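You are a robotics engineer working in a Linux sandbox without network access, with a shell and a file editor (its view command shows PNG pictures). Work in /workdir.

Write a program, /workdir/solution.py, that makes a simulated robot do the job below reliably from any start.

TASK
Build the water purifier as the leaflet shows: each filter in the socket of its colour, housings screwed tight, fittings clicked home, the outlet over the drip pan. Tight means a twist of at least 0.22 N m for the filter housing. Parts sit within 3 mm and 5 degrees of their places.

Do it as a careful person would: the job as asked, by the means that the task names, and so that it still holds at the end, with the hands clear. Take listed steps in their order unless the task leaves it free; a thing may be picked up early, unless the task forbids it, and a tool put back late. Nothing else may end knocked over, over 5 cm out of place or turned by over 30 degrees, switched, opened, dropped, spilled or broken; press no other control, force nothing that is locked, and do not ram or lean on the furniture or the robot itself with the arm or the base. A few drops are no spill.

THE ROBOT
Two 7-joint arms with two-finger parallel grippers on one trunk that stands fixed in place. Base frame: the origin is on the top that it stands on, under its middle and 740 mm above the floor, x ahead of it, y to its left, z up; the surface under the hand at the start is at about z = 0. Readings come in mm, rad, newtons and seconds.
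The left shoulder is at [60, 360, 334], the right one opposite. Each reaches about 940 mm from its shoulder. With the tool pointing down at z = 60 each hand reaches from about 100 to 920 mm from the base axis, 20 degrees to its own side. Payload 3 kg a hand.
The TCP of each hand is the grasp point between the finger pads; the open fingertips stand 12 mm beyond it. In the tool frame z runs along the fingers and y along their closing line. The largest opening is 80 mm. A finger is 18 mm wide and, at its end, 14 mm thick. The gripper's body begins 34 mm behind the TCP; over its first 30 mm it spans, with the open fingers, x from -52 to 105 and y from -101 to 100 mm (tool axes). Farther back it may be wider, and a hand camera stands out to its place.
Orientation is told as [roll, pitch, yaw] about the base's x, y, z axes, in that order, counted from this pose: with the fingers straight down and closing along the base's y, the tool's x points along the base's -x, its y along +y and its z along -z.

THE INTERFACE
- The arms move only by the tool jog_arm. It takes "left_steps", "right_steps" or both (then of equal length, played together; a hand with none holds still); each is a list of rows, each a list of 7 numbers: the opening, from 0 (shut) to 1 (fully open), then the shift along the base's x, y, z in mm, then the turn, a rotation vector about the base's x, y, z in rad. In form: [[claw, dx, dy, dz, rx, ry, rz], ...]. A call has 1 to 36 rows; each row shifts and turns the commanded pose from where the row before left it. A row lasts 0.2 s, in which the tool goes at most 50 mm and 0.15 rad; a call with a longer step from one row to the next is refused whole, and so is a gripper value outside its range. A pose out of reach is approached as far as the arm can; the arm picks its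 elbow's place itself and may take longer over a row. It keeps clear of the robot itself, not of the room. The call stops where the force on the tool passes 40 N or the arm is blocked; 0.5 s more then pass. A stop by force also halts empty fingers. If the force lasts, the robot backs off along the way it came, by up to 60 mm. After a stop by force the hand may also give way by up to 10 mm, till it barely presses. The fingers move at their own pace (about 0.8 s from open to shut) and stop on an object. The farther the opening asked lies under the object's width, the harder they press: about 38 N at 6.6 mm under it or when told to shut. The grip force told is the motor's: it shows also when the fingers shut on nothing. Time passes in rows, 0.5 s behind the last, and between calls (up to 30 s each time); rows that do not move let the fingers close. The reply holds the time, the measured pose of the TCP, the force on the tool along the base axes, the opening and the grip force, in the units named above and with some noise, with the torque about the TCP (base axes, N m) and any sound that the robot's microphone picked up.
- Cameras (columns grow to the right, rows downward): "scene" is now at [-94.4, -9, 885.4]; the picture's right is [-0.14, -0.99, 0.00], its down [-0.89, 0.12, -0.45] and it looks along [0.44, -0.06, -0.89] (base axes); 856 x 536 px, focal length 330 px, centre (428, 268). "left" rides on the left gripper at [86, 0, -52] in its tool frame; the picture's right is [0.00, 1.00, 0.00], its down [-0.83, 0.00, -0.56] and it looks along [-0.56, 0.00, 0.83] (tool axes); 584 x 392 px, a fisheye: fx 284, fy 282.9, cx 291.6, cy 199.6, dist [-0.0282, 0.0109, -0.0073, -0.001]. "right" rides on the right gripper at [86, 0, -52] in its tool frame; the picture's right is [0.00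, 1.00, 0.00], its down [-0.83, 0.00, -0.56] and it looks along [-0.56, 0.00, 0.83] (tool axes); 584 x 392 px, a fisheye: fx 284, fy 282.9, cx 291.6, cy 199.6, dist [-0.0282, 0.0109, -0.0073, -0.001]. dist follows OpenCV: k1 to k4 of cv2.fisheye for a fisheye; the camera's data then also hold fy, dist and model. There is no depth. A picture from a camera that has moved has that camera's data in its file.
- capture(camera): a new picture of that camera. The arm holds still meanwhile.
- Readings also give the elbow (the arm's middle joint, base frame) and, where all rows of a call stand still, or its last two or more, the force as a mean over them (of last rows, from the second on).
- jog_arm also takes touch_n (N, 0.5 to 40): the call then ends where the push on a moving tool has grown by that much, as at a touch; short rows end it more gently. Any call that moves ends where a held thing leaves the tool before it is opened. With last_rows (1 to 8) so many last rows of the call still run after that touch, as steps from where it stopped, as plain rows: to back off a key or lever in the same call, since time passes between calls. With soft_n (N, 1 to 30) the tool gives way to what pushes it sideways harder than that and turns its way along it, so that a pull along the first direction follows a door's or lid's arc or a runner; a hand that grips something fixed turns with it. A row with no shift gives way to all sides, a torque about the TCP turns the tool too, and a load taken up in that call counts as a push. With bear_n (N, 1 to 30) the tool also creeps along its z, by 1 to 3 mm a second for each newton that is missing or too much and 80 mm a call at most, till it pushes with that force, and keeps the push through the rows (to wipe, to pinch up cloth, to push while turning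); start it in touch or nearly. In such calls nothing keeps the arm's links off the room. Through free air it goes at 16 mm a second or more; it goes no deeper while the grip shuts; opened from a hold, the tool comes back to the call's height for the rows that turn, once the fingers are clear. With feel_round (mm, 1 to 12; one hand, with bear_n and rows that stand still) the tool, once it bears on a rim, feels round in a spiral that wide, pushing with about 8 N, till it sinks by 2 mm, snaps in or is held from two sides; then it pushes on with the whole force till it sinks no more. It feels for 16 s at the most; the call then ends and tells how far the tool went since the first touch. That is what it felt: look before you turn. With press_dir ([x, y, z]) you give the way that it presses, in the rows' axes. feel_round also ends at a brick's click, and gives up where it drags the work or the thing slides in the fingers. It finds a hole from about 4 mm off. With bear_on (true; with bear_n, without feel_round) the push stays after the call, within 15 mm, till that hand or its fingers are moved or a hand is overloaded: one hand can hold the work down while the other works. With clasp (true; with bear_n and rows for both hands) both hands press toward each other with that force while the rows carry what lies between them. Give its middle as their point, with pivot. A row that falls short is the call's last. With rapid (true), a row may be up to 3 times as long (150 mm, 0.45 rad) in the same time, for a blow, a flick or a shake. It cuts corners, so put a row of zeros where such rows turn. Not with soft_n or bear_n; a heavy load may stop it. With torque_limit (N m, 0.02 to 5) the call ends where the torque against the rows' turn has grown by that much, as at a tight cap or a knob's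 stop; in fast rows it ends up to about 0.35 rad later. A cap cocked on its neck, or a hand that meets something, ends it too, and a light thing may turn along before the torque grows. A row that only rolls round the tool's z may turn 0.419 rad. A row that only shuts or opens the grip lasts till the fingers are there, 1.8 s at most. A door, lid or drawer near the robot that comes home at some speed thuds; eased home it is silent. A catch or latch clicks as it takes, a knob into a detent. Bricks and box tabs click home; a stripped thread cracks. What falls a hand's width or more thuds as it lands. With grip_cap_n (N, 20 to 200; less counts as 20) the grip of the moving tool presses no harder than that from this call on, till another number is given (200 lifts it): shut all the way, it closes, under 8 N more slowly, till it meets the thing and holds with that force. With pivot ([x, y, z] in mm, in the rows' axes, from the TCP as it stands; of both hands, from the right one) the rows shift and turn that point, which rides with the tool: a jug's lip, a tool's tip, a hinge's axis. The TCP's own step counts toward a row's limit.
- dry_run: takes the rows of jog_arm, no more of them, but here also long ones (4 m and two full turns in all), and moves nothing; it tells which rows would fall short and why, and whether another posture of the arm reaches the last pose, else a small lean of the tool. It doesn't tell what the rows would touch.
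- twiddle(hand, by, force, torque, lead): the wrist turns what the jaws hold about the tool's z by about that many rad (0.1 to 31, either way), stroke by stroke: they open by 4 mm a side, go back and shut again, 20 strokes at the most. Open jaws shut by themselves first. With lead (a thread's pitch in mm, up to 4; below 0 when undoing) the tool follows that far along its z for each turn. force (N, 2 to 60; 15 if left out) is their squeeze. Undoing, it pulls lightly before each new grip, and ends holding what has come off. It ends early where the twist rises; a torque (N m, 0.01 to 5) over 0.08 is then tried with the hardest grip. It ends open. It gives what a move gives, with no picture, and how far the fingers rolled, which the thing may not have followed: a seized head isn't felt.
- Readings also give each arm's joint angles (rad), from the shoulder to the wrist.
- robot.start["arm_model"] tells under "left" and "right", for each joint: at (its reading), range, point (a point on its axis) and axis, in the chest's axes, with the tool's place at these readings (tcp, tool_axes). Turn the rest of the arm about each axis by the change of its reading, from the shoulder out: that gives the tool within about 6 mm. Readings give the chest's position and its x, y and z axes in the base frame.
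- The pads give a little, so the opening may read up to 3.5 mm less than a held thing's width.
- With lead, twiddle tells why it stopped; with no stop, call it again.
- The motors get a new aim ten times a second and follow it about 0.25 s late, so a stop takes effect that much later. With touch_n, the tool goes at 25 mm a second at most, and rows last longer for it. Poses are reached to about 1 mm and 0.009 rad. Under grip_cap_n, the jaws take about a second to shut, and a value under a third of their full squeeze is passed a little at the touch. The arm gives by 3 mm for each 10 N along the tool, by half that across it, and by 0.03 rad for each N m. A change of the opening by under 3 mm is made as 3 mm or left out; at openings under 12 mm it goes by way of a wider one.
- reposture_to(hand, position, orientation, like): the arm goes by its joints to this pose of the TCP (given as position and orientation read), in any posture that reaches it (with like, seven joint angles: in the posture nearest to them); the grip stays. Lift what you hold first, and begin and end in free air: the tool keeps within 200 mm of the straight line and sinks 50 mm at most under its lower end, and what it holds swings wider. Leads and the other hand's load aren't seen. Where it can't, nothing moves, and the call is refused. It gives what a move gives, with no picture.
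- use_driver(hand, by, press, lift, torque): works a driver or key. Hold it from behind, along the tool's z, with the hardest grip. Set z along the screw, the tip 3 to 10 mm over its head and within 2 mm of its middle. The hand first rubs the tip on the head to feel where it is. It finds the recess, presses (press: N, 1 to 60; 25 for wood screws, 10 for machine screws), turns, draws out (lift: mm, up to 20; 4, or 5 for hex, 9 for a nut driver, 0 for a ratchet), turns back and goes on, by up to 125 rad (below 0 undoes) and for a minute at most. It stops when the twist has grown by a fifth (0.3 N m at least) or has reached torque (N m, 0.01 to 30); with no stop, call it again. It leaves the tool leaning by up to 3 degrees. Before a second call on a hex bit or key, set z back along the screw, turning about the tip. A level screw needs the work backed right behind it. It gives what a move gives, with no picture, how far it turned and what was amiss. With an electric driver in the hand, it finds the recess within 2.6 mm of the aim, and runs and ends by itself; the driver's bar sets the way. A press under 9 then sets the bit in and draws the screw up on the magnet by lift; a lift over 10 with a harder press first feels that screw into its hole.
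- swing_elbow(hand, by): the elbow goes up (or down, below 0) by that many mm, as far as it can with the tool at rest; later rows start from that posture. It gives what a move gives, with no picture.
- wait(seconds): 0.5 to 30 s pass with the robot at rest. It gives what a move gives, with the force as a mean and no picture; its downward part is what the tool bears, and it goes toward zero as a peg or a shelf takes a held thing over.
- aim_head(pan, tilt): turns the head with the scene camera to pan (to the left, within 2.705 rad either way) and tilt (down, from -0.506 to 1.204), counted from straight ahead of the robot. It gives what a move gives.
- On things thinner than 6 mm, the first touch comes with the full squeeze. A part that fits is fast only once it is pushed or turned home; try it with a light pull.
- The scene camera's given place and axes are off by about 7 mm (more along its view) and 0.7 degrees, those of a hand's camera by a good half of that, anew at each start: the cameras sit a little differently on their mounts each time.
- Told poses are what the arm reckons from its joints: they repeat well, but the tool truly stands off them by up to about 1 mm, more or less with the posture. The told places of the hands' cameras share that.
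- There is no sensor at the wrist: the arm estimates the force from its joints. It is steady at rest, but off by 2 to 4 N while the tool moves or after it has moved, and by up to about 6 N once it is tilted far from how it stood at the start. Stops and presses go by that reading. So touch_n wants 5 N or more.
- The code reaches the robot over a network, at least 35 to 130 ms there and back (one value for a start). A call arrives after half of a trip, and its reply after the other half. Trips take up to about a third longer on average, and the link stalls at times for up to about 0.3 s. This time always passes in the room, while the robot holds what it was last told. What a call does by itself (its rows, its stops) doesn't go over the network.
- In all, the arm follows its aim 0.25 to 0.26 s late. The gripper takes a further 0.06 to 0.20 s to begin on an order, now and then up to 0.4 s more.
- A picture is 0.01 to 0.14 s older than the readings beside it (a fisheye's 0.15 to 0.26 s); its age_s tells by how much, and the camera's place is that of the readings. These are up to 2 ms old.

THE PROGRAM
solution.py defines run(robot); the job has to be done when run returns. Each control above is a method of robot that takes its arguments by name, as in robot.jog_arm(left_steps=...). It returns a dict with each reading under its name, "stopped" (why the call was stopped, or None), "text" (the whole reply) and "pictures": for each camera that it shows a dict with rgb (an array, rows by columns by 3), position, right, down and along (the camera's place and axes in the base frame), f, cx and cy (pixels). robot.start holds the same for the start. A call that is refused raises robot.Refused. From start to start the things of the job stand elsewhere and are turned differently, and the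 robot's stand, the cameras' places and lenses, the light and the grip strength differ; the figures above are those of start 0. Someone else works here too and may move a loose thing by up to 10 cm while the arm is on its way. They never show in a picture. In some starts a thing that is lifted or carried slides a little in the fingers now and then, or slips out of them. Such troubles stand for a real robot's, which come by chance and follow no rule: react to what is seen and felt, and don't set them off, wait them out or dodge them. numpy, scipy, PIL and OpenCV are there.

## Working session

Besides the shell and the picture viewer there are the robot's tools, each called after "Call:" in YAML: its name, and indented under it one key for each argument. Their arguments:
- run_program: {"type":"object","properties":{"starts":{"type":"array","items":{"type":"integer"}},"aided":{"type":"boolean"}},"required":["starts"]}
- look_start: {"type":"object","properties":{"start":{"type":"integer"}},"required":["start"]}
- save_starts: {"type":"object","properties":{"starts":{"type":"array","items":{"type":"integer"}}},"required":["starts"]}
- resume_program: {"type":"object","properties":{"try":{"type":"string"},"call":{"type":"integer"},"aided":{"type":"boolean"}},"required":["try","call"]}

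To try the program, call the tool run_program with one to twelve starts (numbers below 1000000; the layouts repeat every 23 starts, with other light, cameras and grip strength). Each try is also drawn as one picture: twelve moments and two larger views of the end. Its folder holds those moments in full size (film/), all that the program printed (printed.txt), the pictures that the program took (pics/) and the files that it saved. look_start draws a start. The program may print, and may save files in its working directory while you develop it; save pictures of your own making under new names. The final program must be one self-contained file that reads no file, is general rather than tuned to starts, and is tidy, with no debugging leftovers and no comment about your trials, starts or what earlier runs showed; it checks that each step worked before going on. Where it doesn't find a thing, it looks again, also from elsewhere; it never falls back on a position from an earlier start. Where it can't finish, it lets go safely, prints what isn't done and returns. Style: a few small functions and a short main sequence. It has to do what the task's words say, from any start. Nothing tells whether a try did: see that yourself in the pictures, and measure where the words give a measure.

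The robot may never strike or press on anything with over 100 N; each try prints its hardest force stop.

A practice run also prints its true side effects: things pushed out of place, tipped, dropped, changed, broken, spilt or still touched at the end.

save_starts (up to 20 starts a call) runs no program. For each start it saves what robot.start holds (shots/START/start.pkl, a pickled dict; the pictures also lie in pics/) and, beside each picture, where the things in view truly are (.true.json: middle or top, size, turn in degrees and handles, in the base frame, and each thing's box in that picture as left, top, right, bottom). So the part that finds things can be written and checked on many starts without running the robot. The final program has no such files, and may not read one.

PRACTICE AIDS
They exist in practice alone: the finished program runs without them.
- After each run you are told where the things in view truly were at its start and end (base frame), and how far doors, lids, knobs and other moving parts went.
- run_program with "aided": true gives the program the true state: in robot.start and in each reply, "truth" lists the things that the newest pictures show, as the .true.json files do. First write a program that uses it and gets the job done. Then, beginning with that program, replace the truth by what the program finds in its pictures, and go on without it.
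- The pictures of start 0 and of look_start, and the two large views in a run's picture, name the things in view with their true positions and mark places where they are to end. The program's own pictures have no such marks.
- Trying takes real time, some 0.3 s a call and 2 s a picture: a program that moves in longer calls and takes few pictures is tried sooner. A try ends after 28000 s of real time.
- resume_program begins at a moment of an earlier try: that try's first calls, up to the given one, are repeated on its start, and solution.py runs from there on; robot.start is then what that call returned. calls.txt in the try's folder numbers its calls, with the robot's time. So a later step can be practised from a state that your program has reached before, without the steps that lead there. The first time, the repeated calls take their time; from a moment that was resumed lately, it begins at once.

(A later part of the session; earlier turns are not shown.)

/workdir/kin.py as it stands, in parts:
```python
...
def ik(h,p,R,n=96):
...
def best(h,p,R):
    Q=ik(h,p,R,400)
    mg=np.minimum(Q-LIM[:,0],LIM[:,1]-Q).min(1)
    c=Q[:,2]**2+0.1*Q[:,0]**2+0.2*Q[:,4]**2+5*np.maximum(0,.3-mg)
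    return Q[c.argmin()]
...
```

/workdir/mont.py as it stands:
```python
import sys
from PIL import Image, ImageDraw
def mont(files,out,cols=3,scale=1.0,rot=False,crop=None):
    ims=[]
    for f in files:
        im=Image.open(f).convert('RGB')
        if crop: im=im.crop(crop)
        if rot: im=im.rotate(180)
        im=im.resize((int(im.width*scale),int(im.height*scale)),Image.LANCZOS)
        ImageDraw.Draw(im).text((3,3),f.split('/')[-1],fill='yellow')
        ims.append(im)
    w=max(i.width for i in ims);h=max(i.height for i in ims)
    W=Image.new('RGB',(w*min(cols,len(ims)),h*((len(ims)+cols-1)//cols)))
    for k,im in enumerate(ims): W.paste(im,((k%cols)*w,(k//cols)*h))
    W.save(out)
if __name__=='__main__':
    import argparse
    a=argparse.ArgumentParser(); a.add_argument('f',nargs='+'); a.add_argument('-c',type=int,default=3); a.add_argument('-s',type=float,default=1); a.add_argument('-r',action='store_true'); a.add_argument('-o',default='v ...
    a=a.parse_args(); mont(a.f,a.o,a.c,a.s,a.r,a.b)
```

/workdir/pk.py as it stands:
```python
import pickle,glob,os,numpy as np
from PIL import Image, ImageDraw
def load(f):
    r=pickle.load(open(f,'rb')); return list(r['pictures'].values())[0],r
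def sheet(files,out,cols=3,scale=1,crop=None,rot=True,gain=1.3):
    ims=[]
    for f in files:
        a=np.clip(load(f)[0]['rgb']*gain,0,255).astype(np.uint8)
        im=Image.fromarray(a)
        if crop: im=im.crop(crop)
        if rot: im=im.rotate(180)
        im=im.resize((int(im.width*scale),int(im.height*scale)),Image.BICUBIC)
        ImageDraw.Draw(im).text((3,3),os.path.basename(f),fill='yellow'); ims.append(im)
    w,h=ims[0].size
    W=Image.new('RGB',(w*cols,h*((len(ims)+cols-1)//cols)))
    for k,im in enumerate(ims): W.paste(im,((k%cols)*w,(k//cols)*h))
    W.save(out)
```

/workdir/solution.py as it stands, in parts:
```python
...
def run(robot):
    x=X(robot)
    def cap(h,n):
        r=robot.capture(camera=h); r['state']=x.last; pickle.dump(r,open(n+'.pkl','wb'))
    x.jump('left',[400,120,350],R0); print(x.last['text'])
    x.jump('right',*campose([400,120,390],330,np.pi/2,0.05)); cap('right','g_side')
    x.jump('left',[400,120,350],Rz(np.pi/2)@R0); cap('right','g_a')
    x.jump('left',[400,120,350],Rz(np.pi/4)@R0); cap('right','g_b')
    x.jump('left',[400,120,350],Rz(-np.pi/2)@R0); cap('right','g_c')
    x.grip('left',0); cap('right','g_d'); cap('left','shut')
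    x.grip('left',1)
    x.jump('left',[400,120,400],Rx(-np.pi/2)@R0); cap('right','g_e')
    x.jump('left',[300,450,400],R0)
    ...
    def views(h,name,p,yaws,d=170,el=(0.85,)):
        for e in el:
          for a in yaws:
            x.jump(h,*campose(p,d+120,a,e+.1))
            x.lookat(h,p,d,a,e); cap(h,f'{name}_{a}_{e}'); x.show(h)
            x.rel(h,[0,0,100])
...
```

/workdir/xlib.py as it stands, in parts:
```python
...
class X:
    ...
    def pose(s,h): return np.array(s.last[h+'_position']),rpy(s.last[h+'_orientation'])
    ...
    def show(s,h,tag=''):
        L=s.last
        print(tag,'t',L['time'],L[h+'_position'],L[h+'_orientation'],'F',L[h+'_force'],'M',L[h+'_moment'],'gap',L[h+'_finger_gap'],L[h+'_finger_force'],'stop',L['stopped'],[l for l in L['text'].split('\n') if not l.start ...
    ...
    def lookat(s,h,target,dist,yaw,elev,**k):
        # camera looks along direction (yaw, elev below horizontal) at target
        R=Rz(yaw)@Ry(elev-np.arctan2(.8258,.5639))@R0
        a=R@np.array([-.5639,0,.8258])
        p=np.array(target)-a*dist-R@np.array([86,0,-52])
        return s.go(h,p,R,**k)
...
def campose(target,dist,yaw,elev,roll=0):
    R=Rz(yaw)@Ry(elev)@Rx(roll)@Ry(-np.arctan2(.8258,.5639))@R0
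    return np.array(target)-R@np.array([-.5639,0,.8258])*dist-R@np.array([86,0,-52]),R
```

Call:
run_program:
  starts: [0]

```text
start 0: the program crashed; ended at 29 s after 19 calls; force stops 0; side effects: none; picture: runs/006_start0/film.png
truly, at the start (base frame, mm): purifier base middle [335.0, -150.0, 31.0], turned -90.0 degrees; gasket middle [222.0, 152.0, 4.0], turned 126.0 degrees; sediment filter middle [475.0, -150.0, 48.0], turned -61.0 degrees; gasket middle [162.0, -126.0, 4.0], turned -73.0 degrees; carbon filter middle [407.0, 145.0, 48.0], turned -2.0 degrees; gasket middle [123.0, -27.0, 4.0], turned 76.0 degrees; membrane filter middle [368.0, 82.0, 48.0], turned -120.0 degrees; gasket middle [143.0, -585.0, 4.0], turned 117.0 degrees; mineral filter middle [503.0, -351.0, 48.0], turned 84.0 degrees; drip pan middle [412.0, -464.0, 9.0], turned 74.0 degrees; drip grid middle [491.0, 84.0, 10.0], turned -29.0 degrees; filter housing middle [458.0, 217.0, 29.0], turned -17.0 degrees; filter housing middle [535.0, -479.0, 29.0], turned 6.0 degrees; filter housing middle [589.0, 202.0, 29.0], turned -70.0 degrees; filter housing middle [293.0, -397.0, 29.0], turned -3.0 degrees; pressure gauge middle [176.0, -374.0, 13.0], turned -160.0 degrees
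truly, at the end (base frame, mm): purifier base middle [335.0, -150.0, 31.0], turned -90.0 degrees; gasket middle [222.0, 152.0, 4.0], turned 126.0 degrees; sediment filter middle [475.0, -150.0, 48.0], turned -61.0 degrees; gasket middle [162.0, -126.0, 4.0], turned -73.0 degrees; carbon filter middle [407.0, 145.0, 48.0], turned -2.0 degrees; gasket middle [123.0, -27.0, 4.0], turned 76.0 degrees; membrane filter middle [368.0, 82.0, 48.0], turned -120.0 degrees; gasket middle [143.0, -585.0, 4.0], turned 117.0 degrees; mineral filter middle [503.0, -351.0, 48.0], turned 84.0 degrees; drip pan middle [412.0, -464.0, 9.0], turned 74.0 degrees; drip grid middle [491.0, 84.0, 10.0], turned -29.0 degrees; filter housing middle [458.0, 217.0, 29.0], turned -17.0 degrees; filter housing middle [535.0, -479.0, 29.0], turned 6.0 degrees; filter housing middle [589.0, 202.0, 29.0], turned -70.0 degrees; filter housing middle [293.0, -397.0, 29.0], turned -3.0 degrees; pressure gauge middle [176.0, -374.0, 13.0], turned -160.0 degrees
ne
time: 2.0
left_position: [400.1, 120.0, 350.2]
left_orientation: [-0.005, -0.002, -0.003]
left_force: [0.9, -0.9, 0.0]
left_moment: [0.3, 0.07, 0.03]
left_finger_gap: 80.0
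left_finger_force: 0.1
left_joint angles: [0.562, -0.417, 0.049, 2.456, 0.024, 1.098, 0.59]
left_elbow: [13.0, 385.0, 656.1]
right_position: [398.7, -359.8, 306.7]
right_orientation: [-0.002, 0.0, 0.001]
right_force: [-0.1, 0.0, 0.0]
right_moment: [0.0, 0.0, -0.01]
right_finger_gap: 80.0
right_finger_force: 0.0
right_joint angles: [-0.01, -0.639, 0.012, 2.74, 0.005, 1.04, -0.005]
right_elbow: [-61.9, -358.0, 637.1]
chest position: [-0.0, 0.1, 334.1]
chest axes: [[1.0, 0.0001, 0.0], [-0.0001, 1.0, 0.0], [0.0, 0.0, 1.0]]
head pan, tilt: [-0.136, 1.108]
jump right dt 3.0 maxdq 1.66 perr [-0.3  0.3 -0.2] qerr [ 0.01 -0.   -0.01  0.   -0.01 -0.01  0.01] fk [ 0.1 -0.  -0.1] None
jump left dt 2.5 maxdq 1.19 perr [ 0.  -0.2  0.3] qerr [-0.01 -0.01  0.01 -0.    0.01  0.   -0.  ] fk [-0.   0.  -0.1] None
jump left dt 2.3 maxdq 0.89 perr [ 0.   0.3 -0.1] qerr [-0.01 -0.    0.01  0.   -0.   -0.    0.  ] fk [-0.1 -0.1  0.1] None
jump left dt 4.1 maxdq 2.35 perr [ 0.5 -0.2  0.4] qerr [ 0.  0. -0. -0. -0. -0.  0.] fk [-0.  -0.5  0.1] None
jump left dt 3.0 maxdq 1.63 perr [ 0.2 -0.1  0.2] qerr [ 0.01  0.   -0.01 -0.   -0.   -0.01 -0.  ] fk [0.3 0.2 0. ] None
jump left dt 3.1 maxdq 1.68 perr [-0.2  0.   0.1] qerr [ 0.01  0.   -0.01 -0.   -0.    0.    0.01] fk [ 0.3 -0.1  0.1] None
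jump right dt 1.7 maxdq 0.65 perr [-0.1 -0.6  0.4] qerr [ 0.03 -0.   -0.02  0.   -0.01 -0.01  0.01] fk [0.2 0.2 0.3] None
jump right dt 3.6 maxdq 2.03 perr [ 0.2 -0.8 -0.1] qerr [ 0.    0.   -0.   -0.   -0.    0.    0.01] fk [0.1 0.4 0.2] None
Traceback (most recent call last):
  File "solution.py", line 24, in run
    views('right','gauge',[176,-374,13],(-2.2,2.2),180,(.8,))
    ~~~~~^^^^^^^^^^^^^^^^^^^^^^^^^^^^^^^^^^^^^^^^^^^^^^^^^^^^
  File "solution.py", line 21, in views
    x.jump(h,*campose(p,d+120,a,e+.1))
    ~~~~~~^^^^^^^^^^^^^^^^^^^^^^^^^^^^
  File "/workdir/xlib.py", line 47, in _jump
    if q is None: q=kin.best(h,p,R)
                    ~~~~~~~~^^^^^^^
  File "/workdir/kin.py", line 37, in best
    return Q[c.argmin()]
             ~~~~~~~~^^
ValueError: attempt to get argmin of an empty sequence
```

```bash
cd /workdir; python3 - <<'E'
s=open('xlib.py').read()
s=s.replace("    if q is None: q=kin.best(h,p,R)\n","    if q is None:\n        if not len(kin.ik(h,p,R,400)): print('NOIK',np.round(p)); return None\n        q=kin.best(h,p,R)\n")
open('xlib.py','w').write(s)
s=open('solution.py').read()
s=s.replace("            x.jump(h,*campose(p,d+120,a,e+.1))\n","            if not len(kin.ik(h,*campose(p,d,a,e))) or not x.jump(h,*campose(p,d+120,a,e+.1)): continue\n")
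s=s.replace("; print(x.last['text'])","").replace("(-2.2,2.2),180,(.8,)","(-2.6,-1.6,1.6,2.6),200,(.95,)").replace("x.show(h)","print(np.round(np.array(x.last[h+'_joint angles'])-q0,2),x.last['stopped'])").replace("            x.lookat(h,p,d,a,e)","            q0=x.last[h+'_joint angles']; x.lookat(h,p,d,a,e)").replace("x=X(robot)","x=X(robot); x.verbose=False")
open('solution.py','w').write(s)
E
```

```text
(no output)
```

Call:
run_program:
  starts: [0]
  aided: true

```text
start 0: the program ran to its end; ended at 66 s after 43 calls; force stops 0; side effects: none; picture: runs/007_start0/film.png
truly, at the start (base frame, mm): purifier base middle [335.0, -150.0, 31.0], turned -90.0 degrees; gasket middle [222.0, 152.0, 4.0], turned 126.0 degrees; sediment filter middle [475.0, -150.0, 48.0], turned -61.0 degrees; gasket middle [162.0, -126.0, 4.0], turned -73.0 degrees; carbon filter middle [407.0, 145.0, 48.0], turned -2.0 degrees; gasket middle [123.0, -27.0, 4.0], turned 76.0 degrees; membrane filter middle [368.0, 82.0, 48.0], turned -120.0 degrees; gasket middle [143.0, -585.0, 4.0], turned 117.0 degrees; mineral filter middle [503.0, -351.0, 48.0], turned 84.0 degrees; drip pan middle [412.0, -464.0, 9.0], turned 74.0 degrees; drip grid middle [491.0, 84.0, 10.0], turned -29.0 degrees; filter housing middle [458.0, 217.0, 29.0], turned -17.0 degrees; filter housing middle [535.0, -479.0, 29.0], turned 6.0 degrees; filter housing middle [589.0, 202.0, 29.0], turned -70.0 degrees; filter housing middle [293.0, -397.0, 29.0], turned -3.0 degrees; pressure gauge middle [176.0, -374.0, 13.0], turned -160.0 degrees
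truly, at the end (base frame, mm): purifier base middle [335.0, -150.0, 31.0], turned -90.0 degrees; gasket middle [222.0, 152.0, 4.0], turned 126.0 degrees; sediment filter middle [475.0, -150.0, 48.0], turned -61.0 degrees; gasket middle [162.0, -126.0, 4.0], turned -73.0 degrees; carbon filter middle [407.0, 145.0, 48.0], turned -2.0 degrees; gasket middle [123.0, -27.0, 4.0], turned 76.0 degrees; membrane filter middle [368.0, 82.0, 48.0], turned -120.0 degrees; gasket middle [143.0, -585.0, 4.0], turned 117.0 degrees; mineral filter middle [503.0, -351.0, 48.0], turned 84.0 degrees; drip pan middle [412.0, -464.0, 9.0], turned 74.0 degrees; drip grid middle [491.0, 84.0, 10.0], turned -29.0 degrees; filter housing middle [458.0, 217.0, 29.0], turned -17.0 degrees; filter housing middle [535.0, -479.0, 29.0], turned 6.0 degrees; filter housing middle [589.0, 202.0, 29.0], turned -70.0 degrees; filter housing middle [293.0, -397.0, 29.0], turned -3.0 degrees; pressure gauge middle [176.0, -374.0, 13.0], turned -160.0 degrees
NOIK [ 242. -334.  232.]
NOIK [ 242. -414.  232.]
NOIK [ 223. -280.  252.]
REFUSED [ 252. -332.  252.] it found no way there; nothing moved
[ 0.35 -0.32 -0.4   0.   -0.37  0.3   0.29] None
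NOIK [275. 409. 236.]
NOIK [275. 303. 236.]
[-0.21  0.31  0.05  0.1  -0.24 -0.39  0.05] None
NOIK [217. 228. 182.]
NOIK [169. 206. 182.]
[]
[]
[]
[]
```

```bash
cd /workdir; python3 -c "
from pk import *
d='runs/007_start0/'
print(os.listdir(d))
sheet([d+f'g_{k}.pkl' for k in ('side','a','b','c','d','e')],'v/a.png',3,2,(152,40,432,290))
fs=[d+n+'.pkl' for n in('post_a','post_b','base_l')]+glob.glob(d+'spout*')+glob.glob(d+'tray*')+glob.glob(d+'gauge*')+glob.glob(d+'shut*')
sheet(fs,'v/b.png',3,.9)
sheet(sorted(glob.glob(d+'room*')),'v/c.png',2,.8,rot=False,gain=1)
"
```

```text
['g_a.pkl', 'g_e.pkl', 'film', 'tray_2_1.0.pkl', 'calls.txt', 'solution.py', 'base_l.pkl', 'g_c.pkl', 'g_b.pkl', 'printed.txt', 'room_1.57.pkl', 'room_0.pkl', 'room_0.9.pkl', 'g_d.pkl', 'room_-0.9.pkl', 'g_side.pkl', 'spout_1.5_0.85.pkl', 'pics', 'post_b.pkl', 'post_a.pkl', 'shut.pkl', 'film.png']
```

View /workdir/v/a.png

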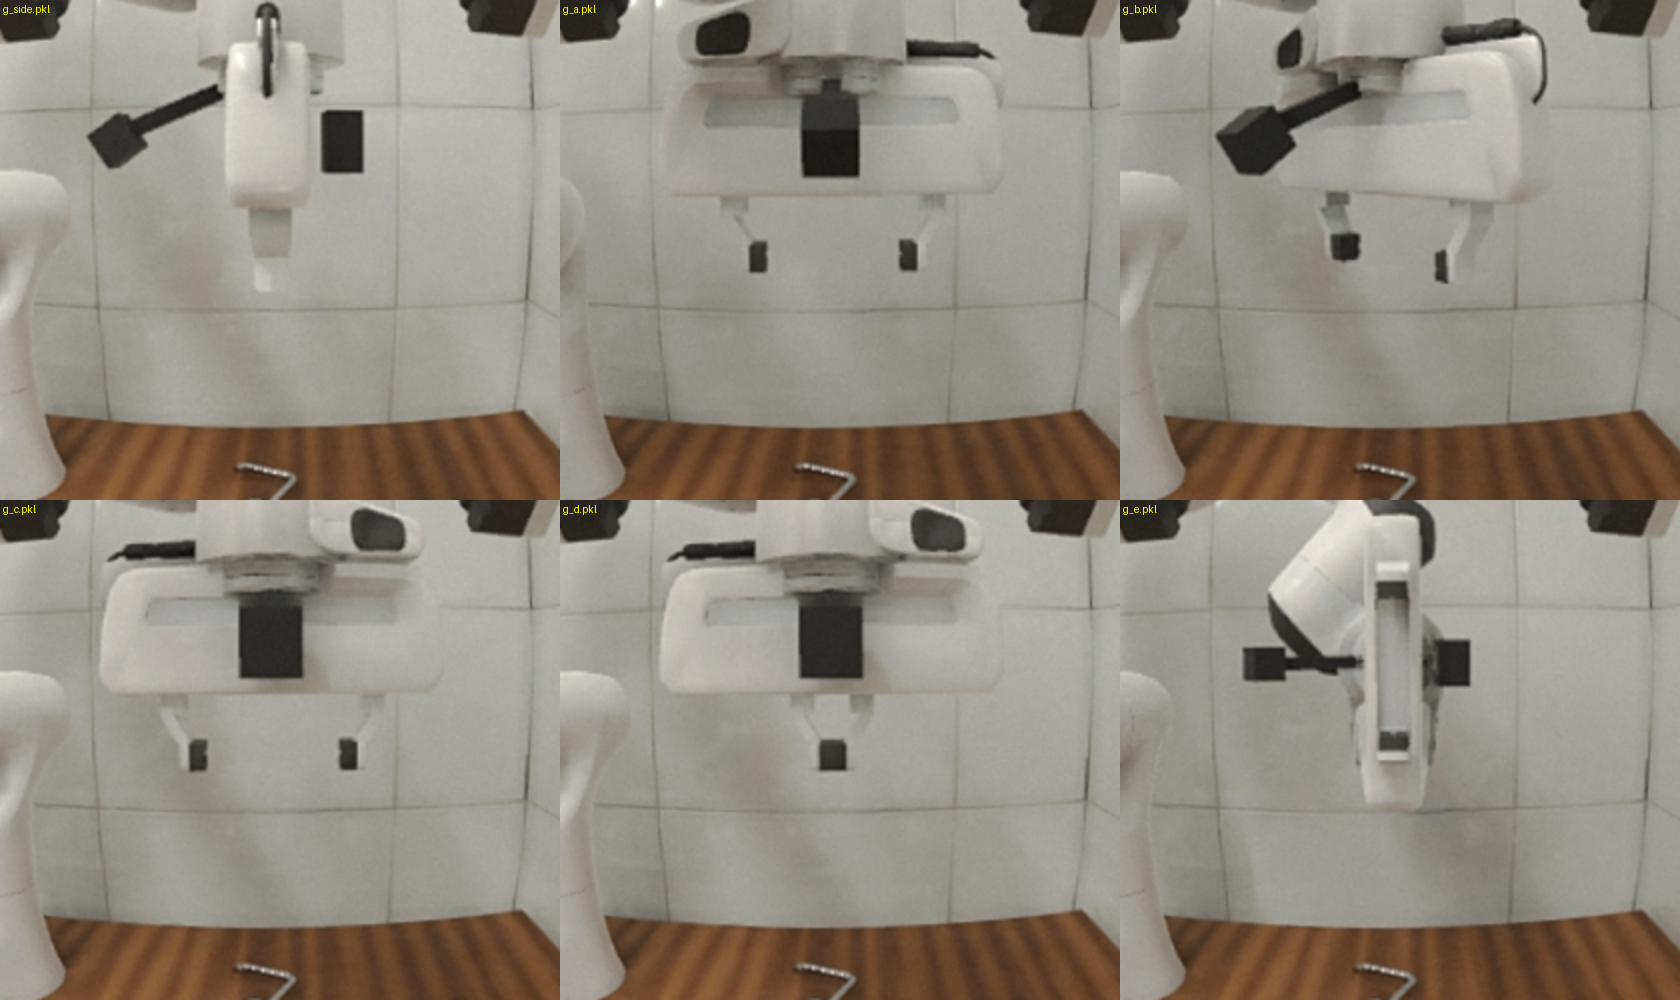

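View /workdir/v/b.png

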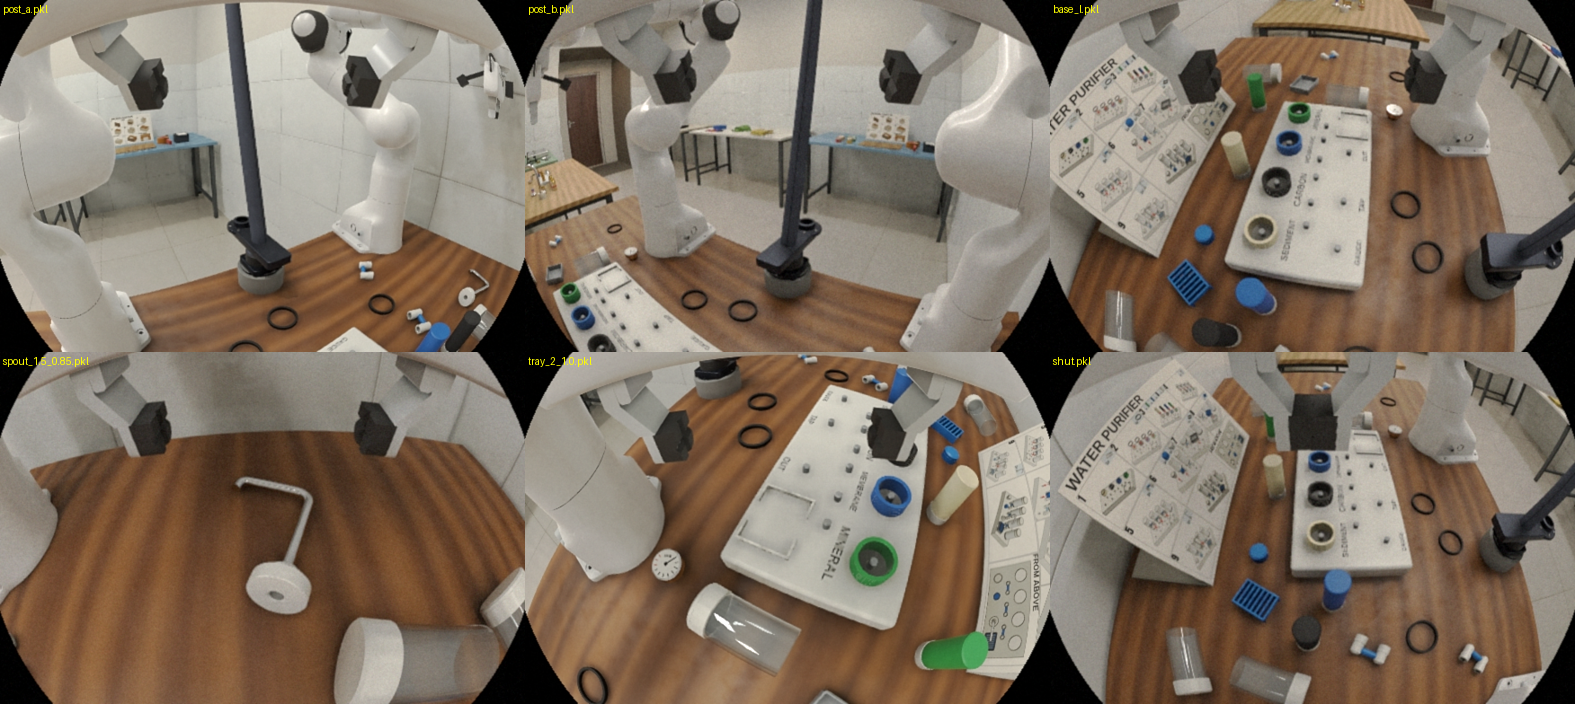

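View /workdir/v/c.png

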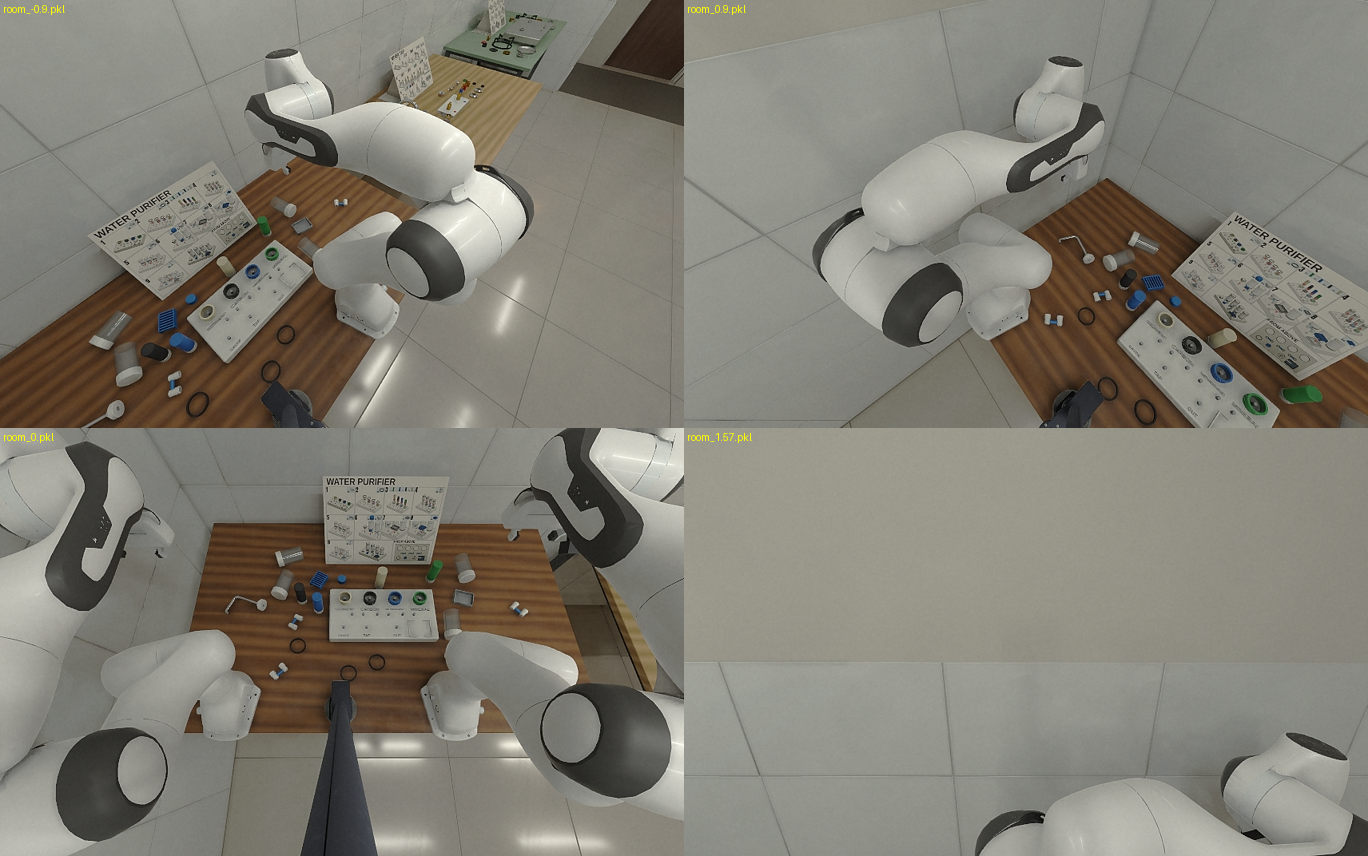

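```bash
cd /workdir
cat > ortho.py <<'E'
import numpy as np, cv2
from pk import *
def project(c,P):
    d=np.asarray(P,float)-c['position']; x,y,z=d@c['right'],d@c['down'],d@c['along']
    if 'dist' in c:
        r=np.hypot(x,y)+1e-9; t=np.arctan2(r,z); k=c['dist']; s=t*(1+k[0]*t**2+k[1]*t**4+k[2]*t**6+k[3]*t**8)/r
        return np.stack([c['cx']+c['f']*x*s,c['cy']+c['fy']*y*s],-1)
    return np.stack([c['cx']+c['f']*x/z,c['cy']+c['f']*y/z],-1)
def ortho(c,O,U,V,ur,vr,s=3,tick=20,gain=1.3):
    u=np.arange(ur[0],ur[1],1/s); v=np.arange(vr[1],vr[0],-1/s)
    P=np.array(O)+u[None,:,None]*np.array(U)+v[:,None,None]*np.array(V)
    uv=project(c,P).astype(np.float32)
    im=np.clip(cv2.remap(c['rgb'],uv[...,0],uv[...,1],cv2.INTER_CUBIC)*gain,0,255).astype(np.uint8)
    o=im.copy()
    for a in range(int(np.ceil(ur[0]/tick))*tick,ur[1],tick):
        X=int((a-ur[0])*s); cv2.line(o,(X,0),(X,9999),(255,0,0),1); cv2.putText(im,str(a),(X+1,10),0,.35,(255,255,0))
    for a in range(int(np.ceil(vr[0]/tick))*tick,vr[1],tick):
        Y=int((vr[1]-a)*s); cv2.line(o,(0,Y),(9999,Y),(255,0,0),1); cv2.putText(im,str(a),(0,Y-1),0,.35,(255,255,0))
    return cv2.addWeighted(im,.75,o,.25,0)
E
python3 -c "
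from ortho import *
d='runs/005_start0/'
ims=[ortho(load(d+f'base_{a}_1.1.pkl')[0],[335,-150,38],[0,-1,0],[1,0,0],(-200,200),(-110,110),2.1) for a in (0,-1.5,1.5,.7)]
Image.fromarray(np.vstack([np.hstack(ims[:2]),np.hstack(ims[2:])])).save('v/a.png')
d='runs/007_start0/'
ims=[ortho(load(d+f'g_{a}.pkl')[0],[400,120,350],[1,0,0],[0,0,1],(-120,120),(-25,165),2.3,10 if 0 else 20) for a in ('side','a','d')]
Image.fromarray(np.hstack(ims)).save('v/b.png')
"
```

```text
(no output)
```

View /workdir/v/a.png

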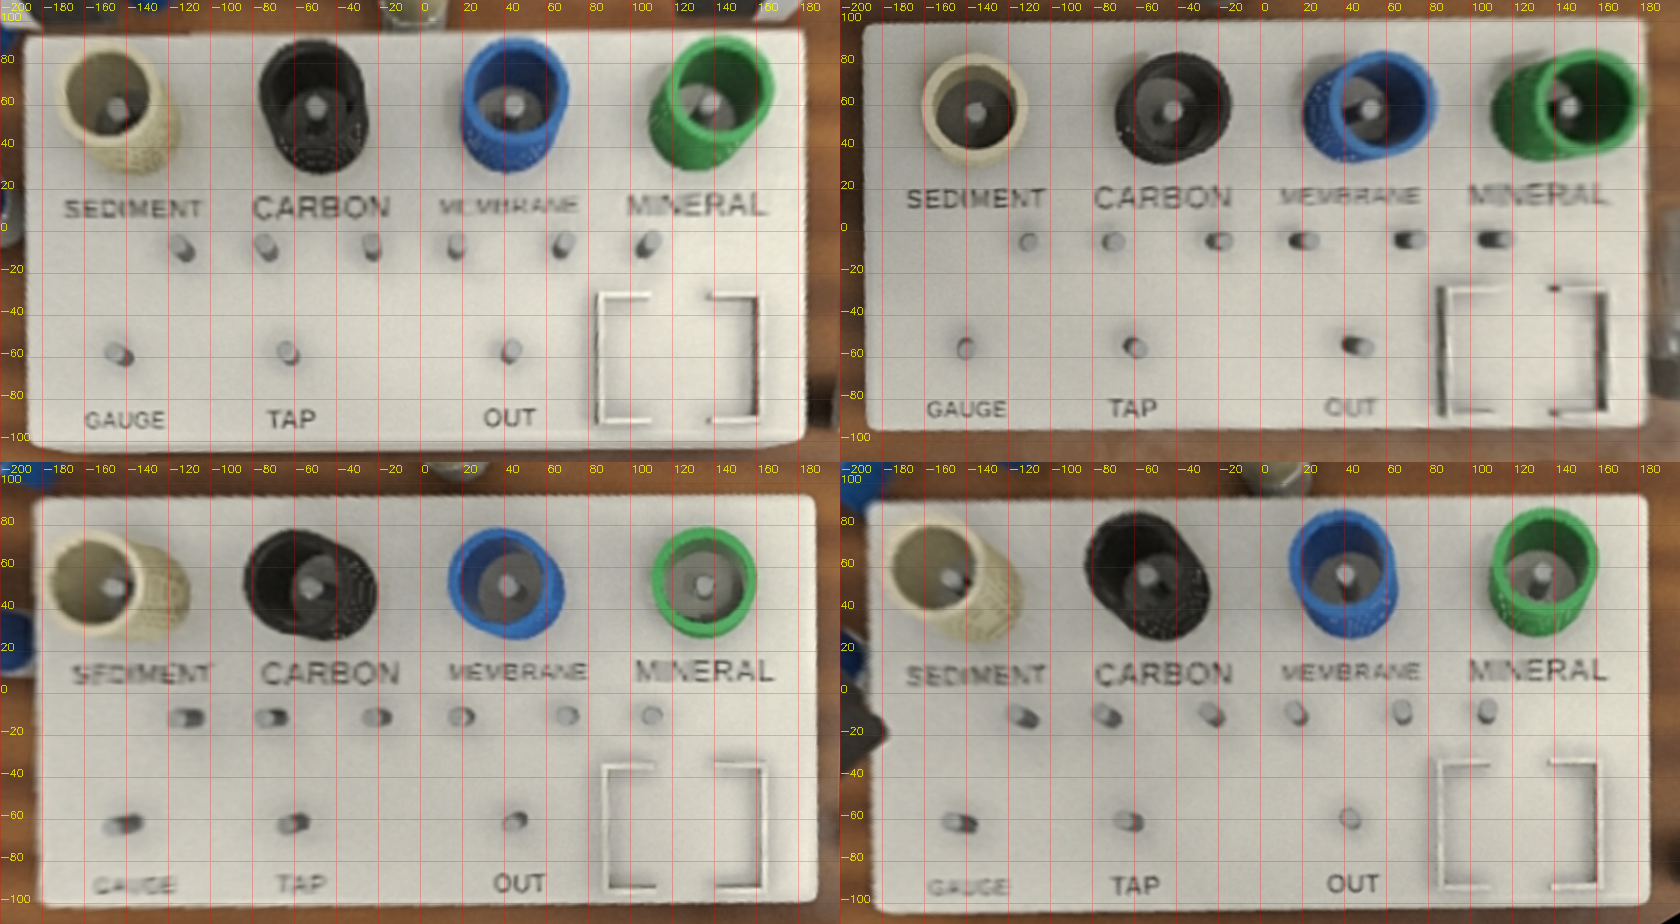

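View /workdir/v/b.png

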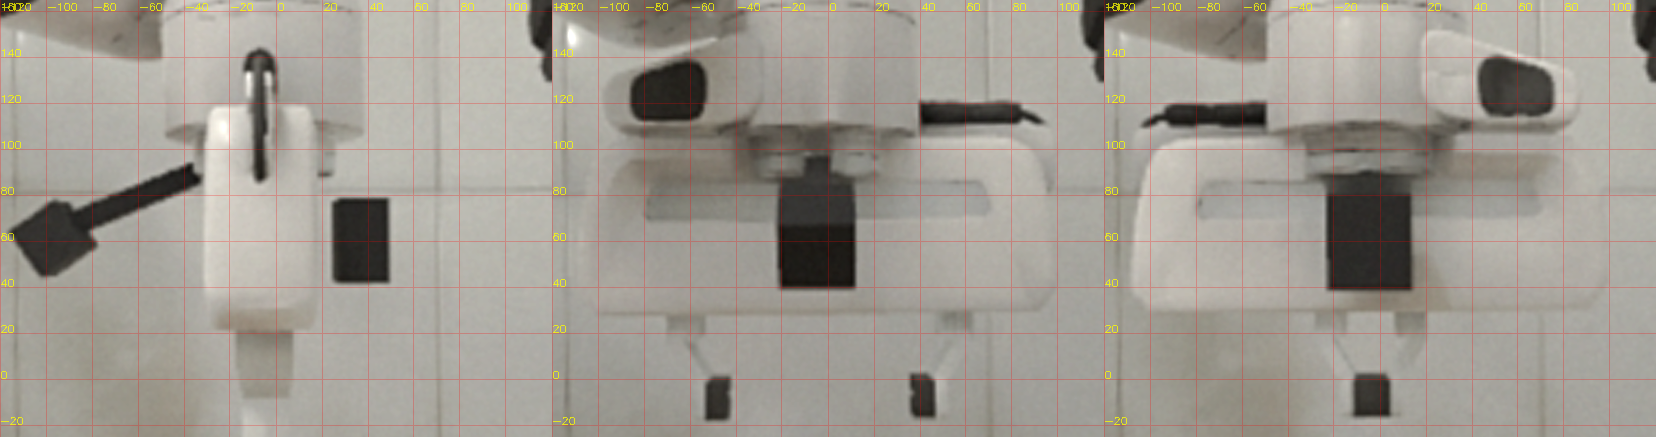

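```bash
cd /workdir; mkdir -p src; cat > src/10_geom.py <<'E'
# ---------------------------------------------------------------- frames

def rot(axis, angle):
    """Rotation matrices about x, y or z (0, 1, 2), for one angle or an array of them."""
    angle = np.asarray(angle, float)
    R = np.zeros(angle.shape + (3, 3))
    j, k = (axis + 1) % 3, (axis + 2) % 3
    R[..., axis, axis] = 1
    R[..., j, j] = R[..., k, k] = np.cos(angle)
    R[..., k, j], R[..., j, k] = np.sin(angle), -np.sin(angle)
    return R


def frame(p=(0, 0, 0), R=np.eye(3)):
    p, R = np.asarray(p, float), np.asarray(R, float)
    T = np.zeros(np.broadcast_shapes(p.shape[:-1], R.shape[:-2]) + (4, 4))
    T[..., :3, :3], T[..., :3, 3], T[..., 3, 3] = R, p, 1
    return T


def shift(x=0., y=0., z=0.):
    return frame((x, y, z))


def turn(axis, angle):
    return frame(R=rot(axis, angle))


def nudge(v):
    """The frame of a shift and a rotation vector, six numbers."""
    return frame(v[:3], cv2.Rodrigues(np.array(v[3:6], float))[0])


def rotvec(R):
    return Rotation.from_matrix(R[..., :3, :3]).as_rotvec()


def apply(T, points):
    return points @ np.swapaxes(T[..., :3, :3], -1, -2) + T[..., None, :3, 3]


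def unit(v):
    return v / (norm(v, axis=-1, keepdims=True) + 1e-12)


# ---------------------------------------------------------------- shapes

class Solid:
    """A box or a turned body: its distance field, and samples of its edges.

    An edge sample is a row of point, tangent, the normals of the two faces, and a flag for a sharp crease."""

    def __init__(self, at, half, bore, edges, profile=None):
        self.at, self.half, self.bore, self.profile = at, np.array(half, float), bore, profile
        self.inverse = inv(at)
        self.edges = np.hstack([apply(at, edges[:, :3])]
                               + [edges[:, k:k + 3] @ at[:3, :3].T for k in (3, 6, 9)] + [edges[:, 12:]])

    def distance(self, points):
        p = apply(self.inverse, points)
        d = np.abs(p) - self.half
        if self.profile is not None:
            r = np.hypot(p[..., 0], p[..., 1])
            outer = r - np.interp(p[..., 2], self.profile[:, 1], self.profile[:, 0])
            d = np.stack([np.maximum(outer, self.bore - r) if self.bore else outer, d[..., 2]], -1)
        return norm(np.maximum(d, 0), axis=-1) + np.minimum(d.max(-1), 0)


def line_samples(a, b, n1, n2, sharp, step):
    count = max(1, round(norm(b - a) / step))
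    points = a + np.outer((np.arange(count) + .5) / count, b - a)
    return np.hstack([points, np.tile([*unit(b - a), *n1, *n2, sharp], (count, 1))])


def box(low, high, at=np.eye(4), step=2.):
    half, axes, edges = np.subtract(high, low) / 2, np.eye(3), []
    for i, s, t in itertools.product(range(3), (-1, 1), (-1, 1)):
        n1, n2 = s * axes[i - 1], t * axes[i - 2]
        middle, along = (n1 + n2) * half, axes[i] * half
        edges.append(line_samples(middle - along, middle + along, n1, n2, 1, step))
    return Solid(at @ frame(np.add(low, high) / 2), half, 0, np.vstack(edges))


def lathe(profile, at=np.eye(4), bore=0., step=2.):
    """A body turned about z from its outline: (radius, z) pairs from bottom to top."""
    profile = np.array(profile, float)
    middle = (profile[0, 1] + profile[-1, 1]) / 2
    profile[:, 1] -= middle
    loop = np.array([(r, 0, z) for r, z in [(bore, profile[0, 1]), *profile, (bore, profile[-1, 1])]])
    normals = np.cross([0, 1, 0], unit(np.roll(loop, -1, 0) - loop))
    facets = max(24, 2 * round(np.pi * profile[:, 0].max() / step))
    half_facet, edges = rot(2, np.pi / facets), []
    for i, (corner, n, before) in enumerate(zip(loop, normals, np.roll(normals, 1, 0))):
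        if corner[0] > 0:
            edges.append([[*corner, 0, 1, 0, *before, *n, before @ n < .5]])
            if 0 < i < len(profile) and abs(n[2]) < .9:
                edges.append(line_samples(corner, loop[i + 1], half_facet @ n, n @ half_facet, 0, step))
    edges = np.vstack(edges)
    round_about = [np.hstack([(edges[:, :12].reshape(-1, 4, 3) @ R.T).reshape(-1, 12), edges[:, 12:]])
                   for R in rot(2, np.arange(facets) * 2 * np.pi / facets)]
    radius = profile[:, 0].max()
    return Solid(at @ shift(z=middle), (radius, radius, profile[-1, 1]), bore, np.vstack(round_about), profile)


def rod(a, b, radius):
    along = np.subtract(b, a)
    R = Rotation.align_vectors([along], [[0, 0, 1]])[0].as_matrix()
    return lathe([(radius, 0), (radius, norm(along))], frame(a, R))


def distance(shape, pose, points):
    """From the points to the nearest solid of a shape (a list of solids) that stands at pose."""
    local = apply(inv(pose), points)
    return np.min([solid.distance(local) for solid in shape], axis=0)

E
cat > src/00_head.py <<'E'
import itertools

import cv2
import numpy as np
from numpy.linalg import inv, norm
from scipy.spatial.transform import Rotation


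E
cat > vis0.py <<'E'
exec(open('/workdir/src/00_head.py').read()); exec(open('/workdir/src/10_geom.py').read())
class View:
    def __init__(self, picture, name):
        self.name, self.lens = name, picture
        self.rgb = picture['rgb'].astype(np.float32)
        axes = Rotation.from_matrix(np.array([picture[k] for k in ('right', 'down', 'along')]).T).as_matrix()
        self.told = frame(picture['position'], axes)
    def pixels(self, p):
        c = self.lens
        r = np.hypot(p[..., 0], p[..., 1]) + 1e-9
        t = np.arctan2(r, p[..., 2])
        bent = t * np.polyval([*c['dist'][::-1], 1], t * t) if 'dist' in c else np.tan(np.minimum(t, 1.5))
        return p[..., :2] * (bent / r)[..., None] * (c['f'], c.get('fy', c['f'])) + (c['cx'], c['cy'])
def sample(image, uv):
    uv = uv.astype(np.float32)
    return cv2.remap(image, uv, None, cv2.INTER_CUBIC, borderMode=cv2.BORDER_REPLICATE)
FM=np.zeros((392,584),np.uint8)
for poly in ([(60,392),(80,335),(148,270),(196,270),(200,320),(140,392)],[(524,392),(504,335),(436,270),(388,270),(384,320),(444,392)],[(0,330),(584,330),(584,392),(0,392)]): cv2.fillPoly(FM,[np.array(poly)],1)
yy,xx=np.mgrid[:392,:584]; FM[np.hypot(xx-292,yy-200)>285]=1
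def contour(view, shape, T, mask=True):
    e = np.vstack([s.edges for s in shape]); eye = inv(T)[:3, 3]
    sight = unit(eye - e[:, :3]); f1 = (e[:, 6:9] * sight).sum(1) > 0; f2 = (e[:, 9:12] * sight).sum(1) > 0
    idx = np.flatnonzero((f1 != f2) | (f1 & f2 & (e[:, 12] > 0)))
    ray = e[idx, None, :3] + sight[idx, None] * np.geomspace(.8, 120, 40)[:, None]
    idx = idx[distance(shape, np.eye(4), ray).min(1) > -.25]
    uv = view.pixels(apply(T, e[idx, :3])); h,w=view.rgb.shape[:2]
    ok=(uv>4).all(1)&(uv<(w-5,h-5)).all(1); idx=idx[ok]; uv=uv[ok]
    if mask and view.name!='scene': idx=idx[FM[uv[:,1].astype(int),uv[:,0].astype(int)]==0]
    return idx
def measure(view, uv, n, sigma):
    s = np.arange(-np.ceil(3*sigma+1), np.ceil(3*sigma+1)+.1, .25)
    t = n[:, ::-1] * (1, -1)
    prof = sum(sample(view.rgb, (uv + k * t)[:, None] + s[:, None] * n[:, None]) for k in (-.8, 0, .8)) / 3
    g = norm(prof[:, 4:] - prof[:, :-4], axis=-1); s = s[2:-2]
    score = g * np.exp(-.5 * (s / sigma) ** 2)
    peak = np.zeros_like(g, bool); peak[:, 1:-1] = (g[:, 1:-1] >= g[:, :-2]) & (g[:, 1:-1] > g[:, 2:])
    k = (score * peak).argmax(1); i = np.arange(len(k))
    w = np.clip(g - .6 * g[i, k][:, None], 0, None) * (np.abs(s - s[k][:, None]) <= 1.01)
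    return (w * s).sum(1) / (w.sum(1) + 1e-9), g[i, k] * peak[i, k]
def devfit(terms, build, x0, sig, sched=(6,4,3,2,2,1.5,1.5,1,1,1), verbose=False):
    """build(x)-> list of (shape,T cam<-shape) per term(view)"""
    x0=np.array(x0,float); x=x0.copy(); sig=np.array(sig,float); free=np.flatnonzero(sig>0)
    for sg in sched:
        B=build(x); Bs=[]
        for k in free:
            y=x.copy(); y[k]+=1e-4; Bs.append(build(y))
        J=[];r=[];W=[]
        for i,v in enumerate(terms):
            shape,T=B[i]; idx=contour(v,shape,T,getattr(v,'mask',True))
            if not len(idx): continue
            e=np.vstack([s.edges for s in shape]); N=len(e); e=e[idx]
            uv=v.pixels(apply(T,e[:,:3])); tv=v.pixels(apply(T,e[:,:3]+e[:,3:6]))-uv; t=unit(tv); n=t[:,::-1]*(1,-1)
            d,g=measure(v,uv,n,sg)
            Ji=[]
            for b in Bs:
                e2=np.vstack([s.edges for s in b[i][0]])
                Ji.append(((v.pixels(apply(b[i][1],e2[idx,:3]))-uv)*n).sum(1)/1e-4 if len(e2)==N else np.zeros(len(idx)))
            J.append(np.array(Ji).T); r.append(d); W.append(np.clip((g-6)/25,0,1)*np.minimum(1,norm(tv,axis=1)))
        J=np.vstack(J); r=np.concatenate(r); W=np.concatenate(W); dx=np.zeros(len(free))
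        for it in range(8):
            w=W/(1+((r-J@dx)/(.35*sg))**2)**2
            H=(J.T*w)@J+np.diag(1/sig[free]**2)
            dx=np.linalg.solve(H,(J.T*w)@r-(x-x0)[free]/sig[free]**2)
        x[free]+=dx
        if verbose: print(sg,len(r),'rms %.2f'%np.sqrt((w*(r-J@dx)**2).sum()/w.sum()),'in %.2f'%(w.sum()/W.sum()))
    sd=np.zeros(len(x)); sd[free]=np.sqrt(np.diag(inv(H)))
    return x,sd
def overlay(view,shape,T,s=4,pad=12,size=None,gain=1.3,mask=True):
    e=np.vstack([q.edges for q in shape])[contour(view,shape,T,mask)]
    uv=view.pixels(apply(T,e[:,:3])); lo=np.maximum(uv.min(0)-pad,0).astype(int); hi=(uv.max(0)+pad).astype(int)
    im=np.clip(view.rgb[lo[1]:hi[1],lo[0]:hi[0]]*gain,0,255).astype(np.uint8)
    if size: s=min(size[0]/im.shape[1],size[1]/im.shape[0])
    im=cv2.resize(im,None,fx=s,fy=s,interpolation=cv2.INTER_CUBIC)
    for p in (uv-lo+.5)*s-.5: cv2.circle(im,(int(p[0]*16),int(p[1]*16)),14,(255,0,255),-1,cv2.LINE_AA,4)
    im=im[::-1,::-1]
    if size:
        o=np.zeros((size[1]+1,size[0]+1,3),np.uint8); o[:im.shape[0],:im.shape[1]]=im; return o
    return im
def tile(ims,cols,out):
    from PIL import Image
    while len(ims)%cols: ims.append(ims[0]*0)
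    Image.fromarray(np.vstack([np.hstack(ims[i:i+cols]) for i in range(0,len(ims),cols)])).save(out)
def lv(f):
    import pickle
    r=pickle.load(open(f,'rb')); n=list(r['pictures'])[0]; return View(r['pictures'][n],n)
E
cat > fitbase.py <<'E'
from vis0 import *
import glob
fs=glob.glob('runs/005_start0/base*')+glob.glob('runs/005_start0/sock*')+glob.glob('runs/005_start0/tray_0*')+glob.glob('runs/004_start0/base*')+['runs/007_start0/tray_2_1.0.pkl']
V=[lv(f) for f in fs]
P=dict(L=190,W=100,H=36,ch=2,sx=90,sy=55,ro=24,ri=19,sh=62,px=20,py=-10,pr=4.5,ph=47,gx=-135,tx=-58,ox=45,fy=-60,fh=47,cx=125,cy=-61,tl=37,tw=29,tt=2.5,th=42,gap=13,ih=52)
def base(p):
    S=[box((-p['L'],-p['W'],0),(p['L'],p['W'],p['H']-p['ch']),step=6)]
    S[0].edges=S[0].edges[np.abs(S[0].edges[:,5])<.5]
    H=p['H']
    for k in(-1.5,-.5,.5,1.5):
        S.append(lathe([(p['ro'],H),(p['ro'],p['sh'])],shift(k*p['sx'],p['sy']),p['ri'],step=2.3))
        S.append(lathe([(p['pr'],H),(p['pr'],p['ih'])],shift(k*p['sx'],p['sy']),step=2.9))
    for k in(-1,0,1):
        for s in(-1,1): S.append(lathe([(p['pr'],H),(p['pr'],p['ph'])],shift(k*p['sx']+s*p['px'],p['py']),step=2.9))
    for k in('gx','tx','ox'): S.append(lathe([(p['pr'],H),(p['pr'],p['fh'])],shift(p[k],p['fy']),step=2.9))
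    for a in(0,np.pi):
        T=shift(p['cx'],p['cy'])@turn(2,a)
        S.append(box((p['tl'],-p['tw']-p['tt'],H),(p['tl']+p['tt'],p['tw']+p['tt'],p['th']),T,step=3.3))
        S.append(box((p['gap'],p['tw'],H),(p['tl'],p['tw']+p['tt'],p['th']),T,step=3.3))
        S.append(box((-p['tl'],p['tw'],H),(-p['gap'],p['tw']+p['tt'],p['th']),T,step=3.3))
    return S
keys=list(P); cache={}
def build(x):
    k=tuple(x[12:])
    if k not in cache: cache[k]=base(dict(zip(keys,x[12:])))
    Tb=shift(335,-150)@turn(2,-np.pi/2)@nudge(x[6:12])
    return [(cache[k],inv(v.told@nudge(x[:6]))@Tb) for v in V]
x=np.r_[np.zeros(12),list(P.values())]
sg=np.r_[5,5,5,.01,.01,.01,2,2,0,0,0,.02,np.zeros(len(P))]
x,sd=devfit(V,build,x,sg,(8,8,6,6,4,3,2),True); print(np.round(x[:12],4))
sg[12:]=2; sg[12+keys.index('sh')]=0;sg[12+keys.index('L')]=0.1;sg[12+keys.index('W')]=0.1
x,sd=devfit(V,build,x,sg,(3,2,2,1.5,1.5,1,1),True); print(np.round(x[:12],4)); print({k:round(float(a),2) for k,a in zip(keys,x[12:])})
np.save('mount0r.npy',x[:6])
B=build(x); tile([overlay(V[i],*B[i],size=(850,520)) for i in(1,5,8,10)],2,'v/a.png')
E
time python3 fitbase.py
```

```text
8 20747 rms 1.56 in 0.45
8 20890 rms 1.57 in 0.46
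6 20899 rms 1.27 in 0.41
6 20902 rms 1.27 in 0.41
4 20901 rms 0.92 in 0.34
3 20890 rms 0.72 in 0.30
2 20901 rms 0.51 in 0.25
[-2.6369e+00  1.0068e+00 -2.3698e+00  6.0000e-04 -1.5000e-03  4.6000e-03
  6.7260e-01 -5.9610e-01  0.0000e+00  0.0000e+00  0.0000e+00  3.7000e-03]
3 20897 rms 0.62 in 0.39
2 20026 rms 0.42 in 0.36
2 19975 rms 0.42 in 0.37
1.5 19982 rms 0.33 in 0.33
1.5 20035 rms 0.33 in 0.33
1 20019 rms 0.24 in 0.27
1 20001 rms 0.24 in 0.27
[-3.1191e+00  5.8650e-01 -7.2050e-01 -4.0000e-04 -1.3000e-03  3.6000e-03
  5.6100e-01 -5.0500e-02  0.0000e+00  0.0000e+00  0.0000e+00  4.8000e-03]
{'L': 189.99, 'W': 99.99, 'H': 36.73, 'ch': 4.73, 'sx': 90.05, 'sy': 51.68, 'ro': 22.85, 'ri': 18.95, 'sh': 62.0, 'px': 20.04, 'py': -8.14, 'pr': 4.49, 'ph': 46.02, 'gx': -139.44, 'tx': -59.83, 'ox': 44.9, 'fy': -58.16, 'fh': 46.08, 'cx': 124.67, 'cy': -61.38, 'tl': 36.84, 'tw': 29.12, 'tt': 1.46, 'th': 40.45, 'gap': 14.59, 'ih': 49.84}
real	0m47.844s
user	0m47.131s
sys	0m1.978s
```

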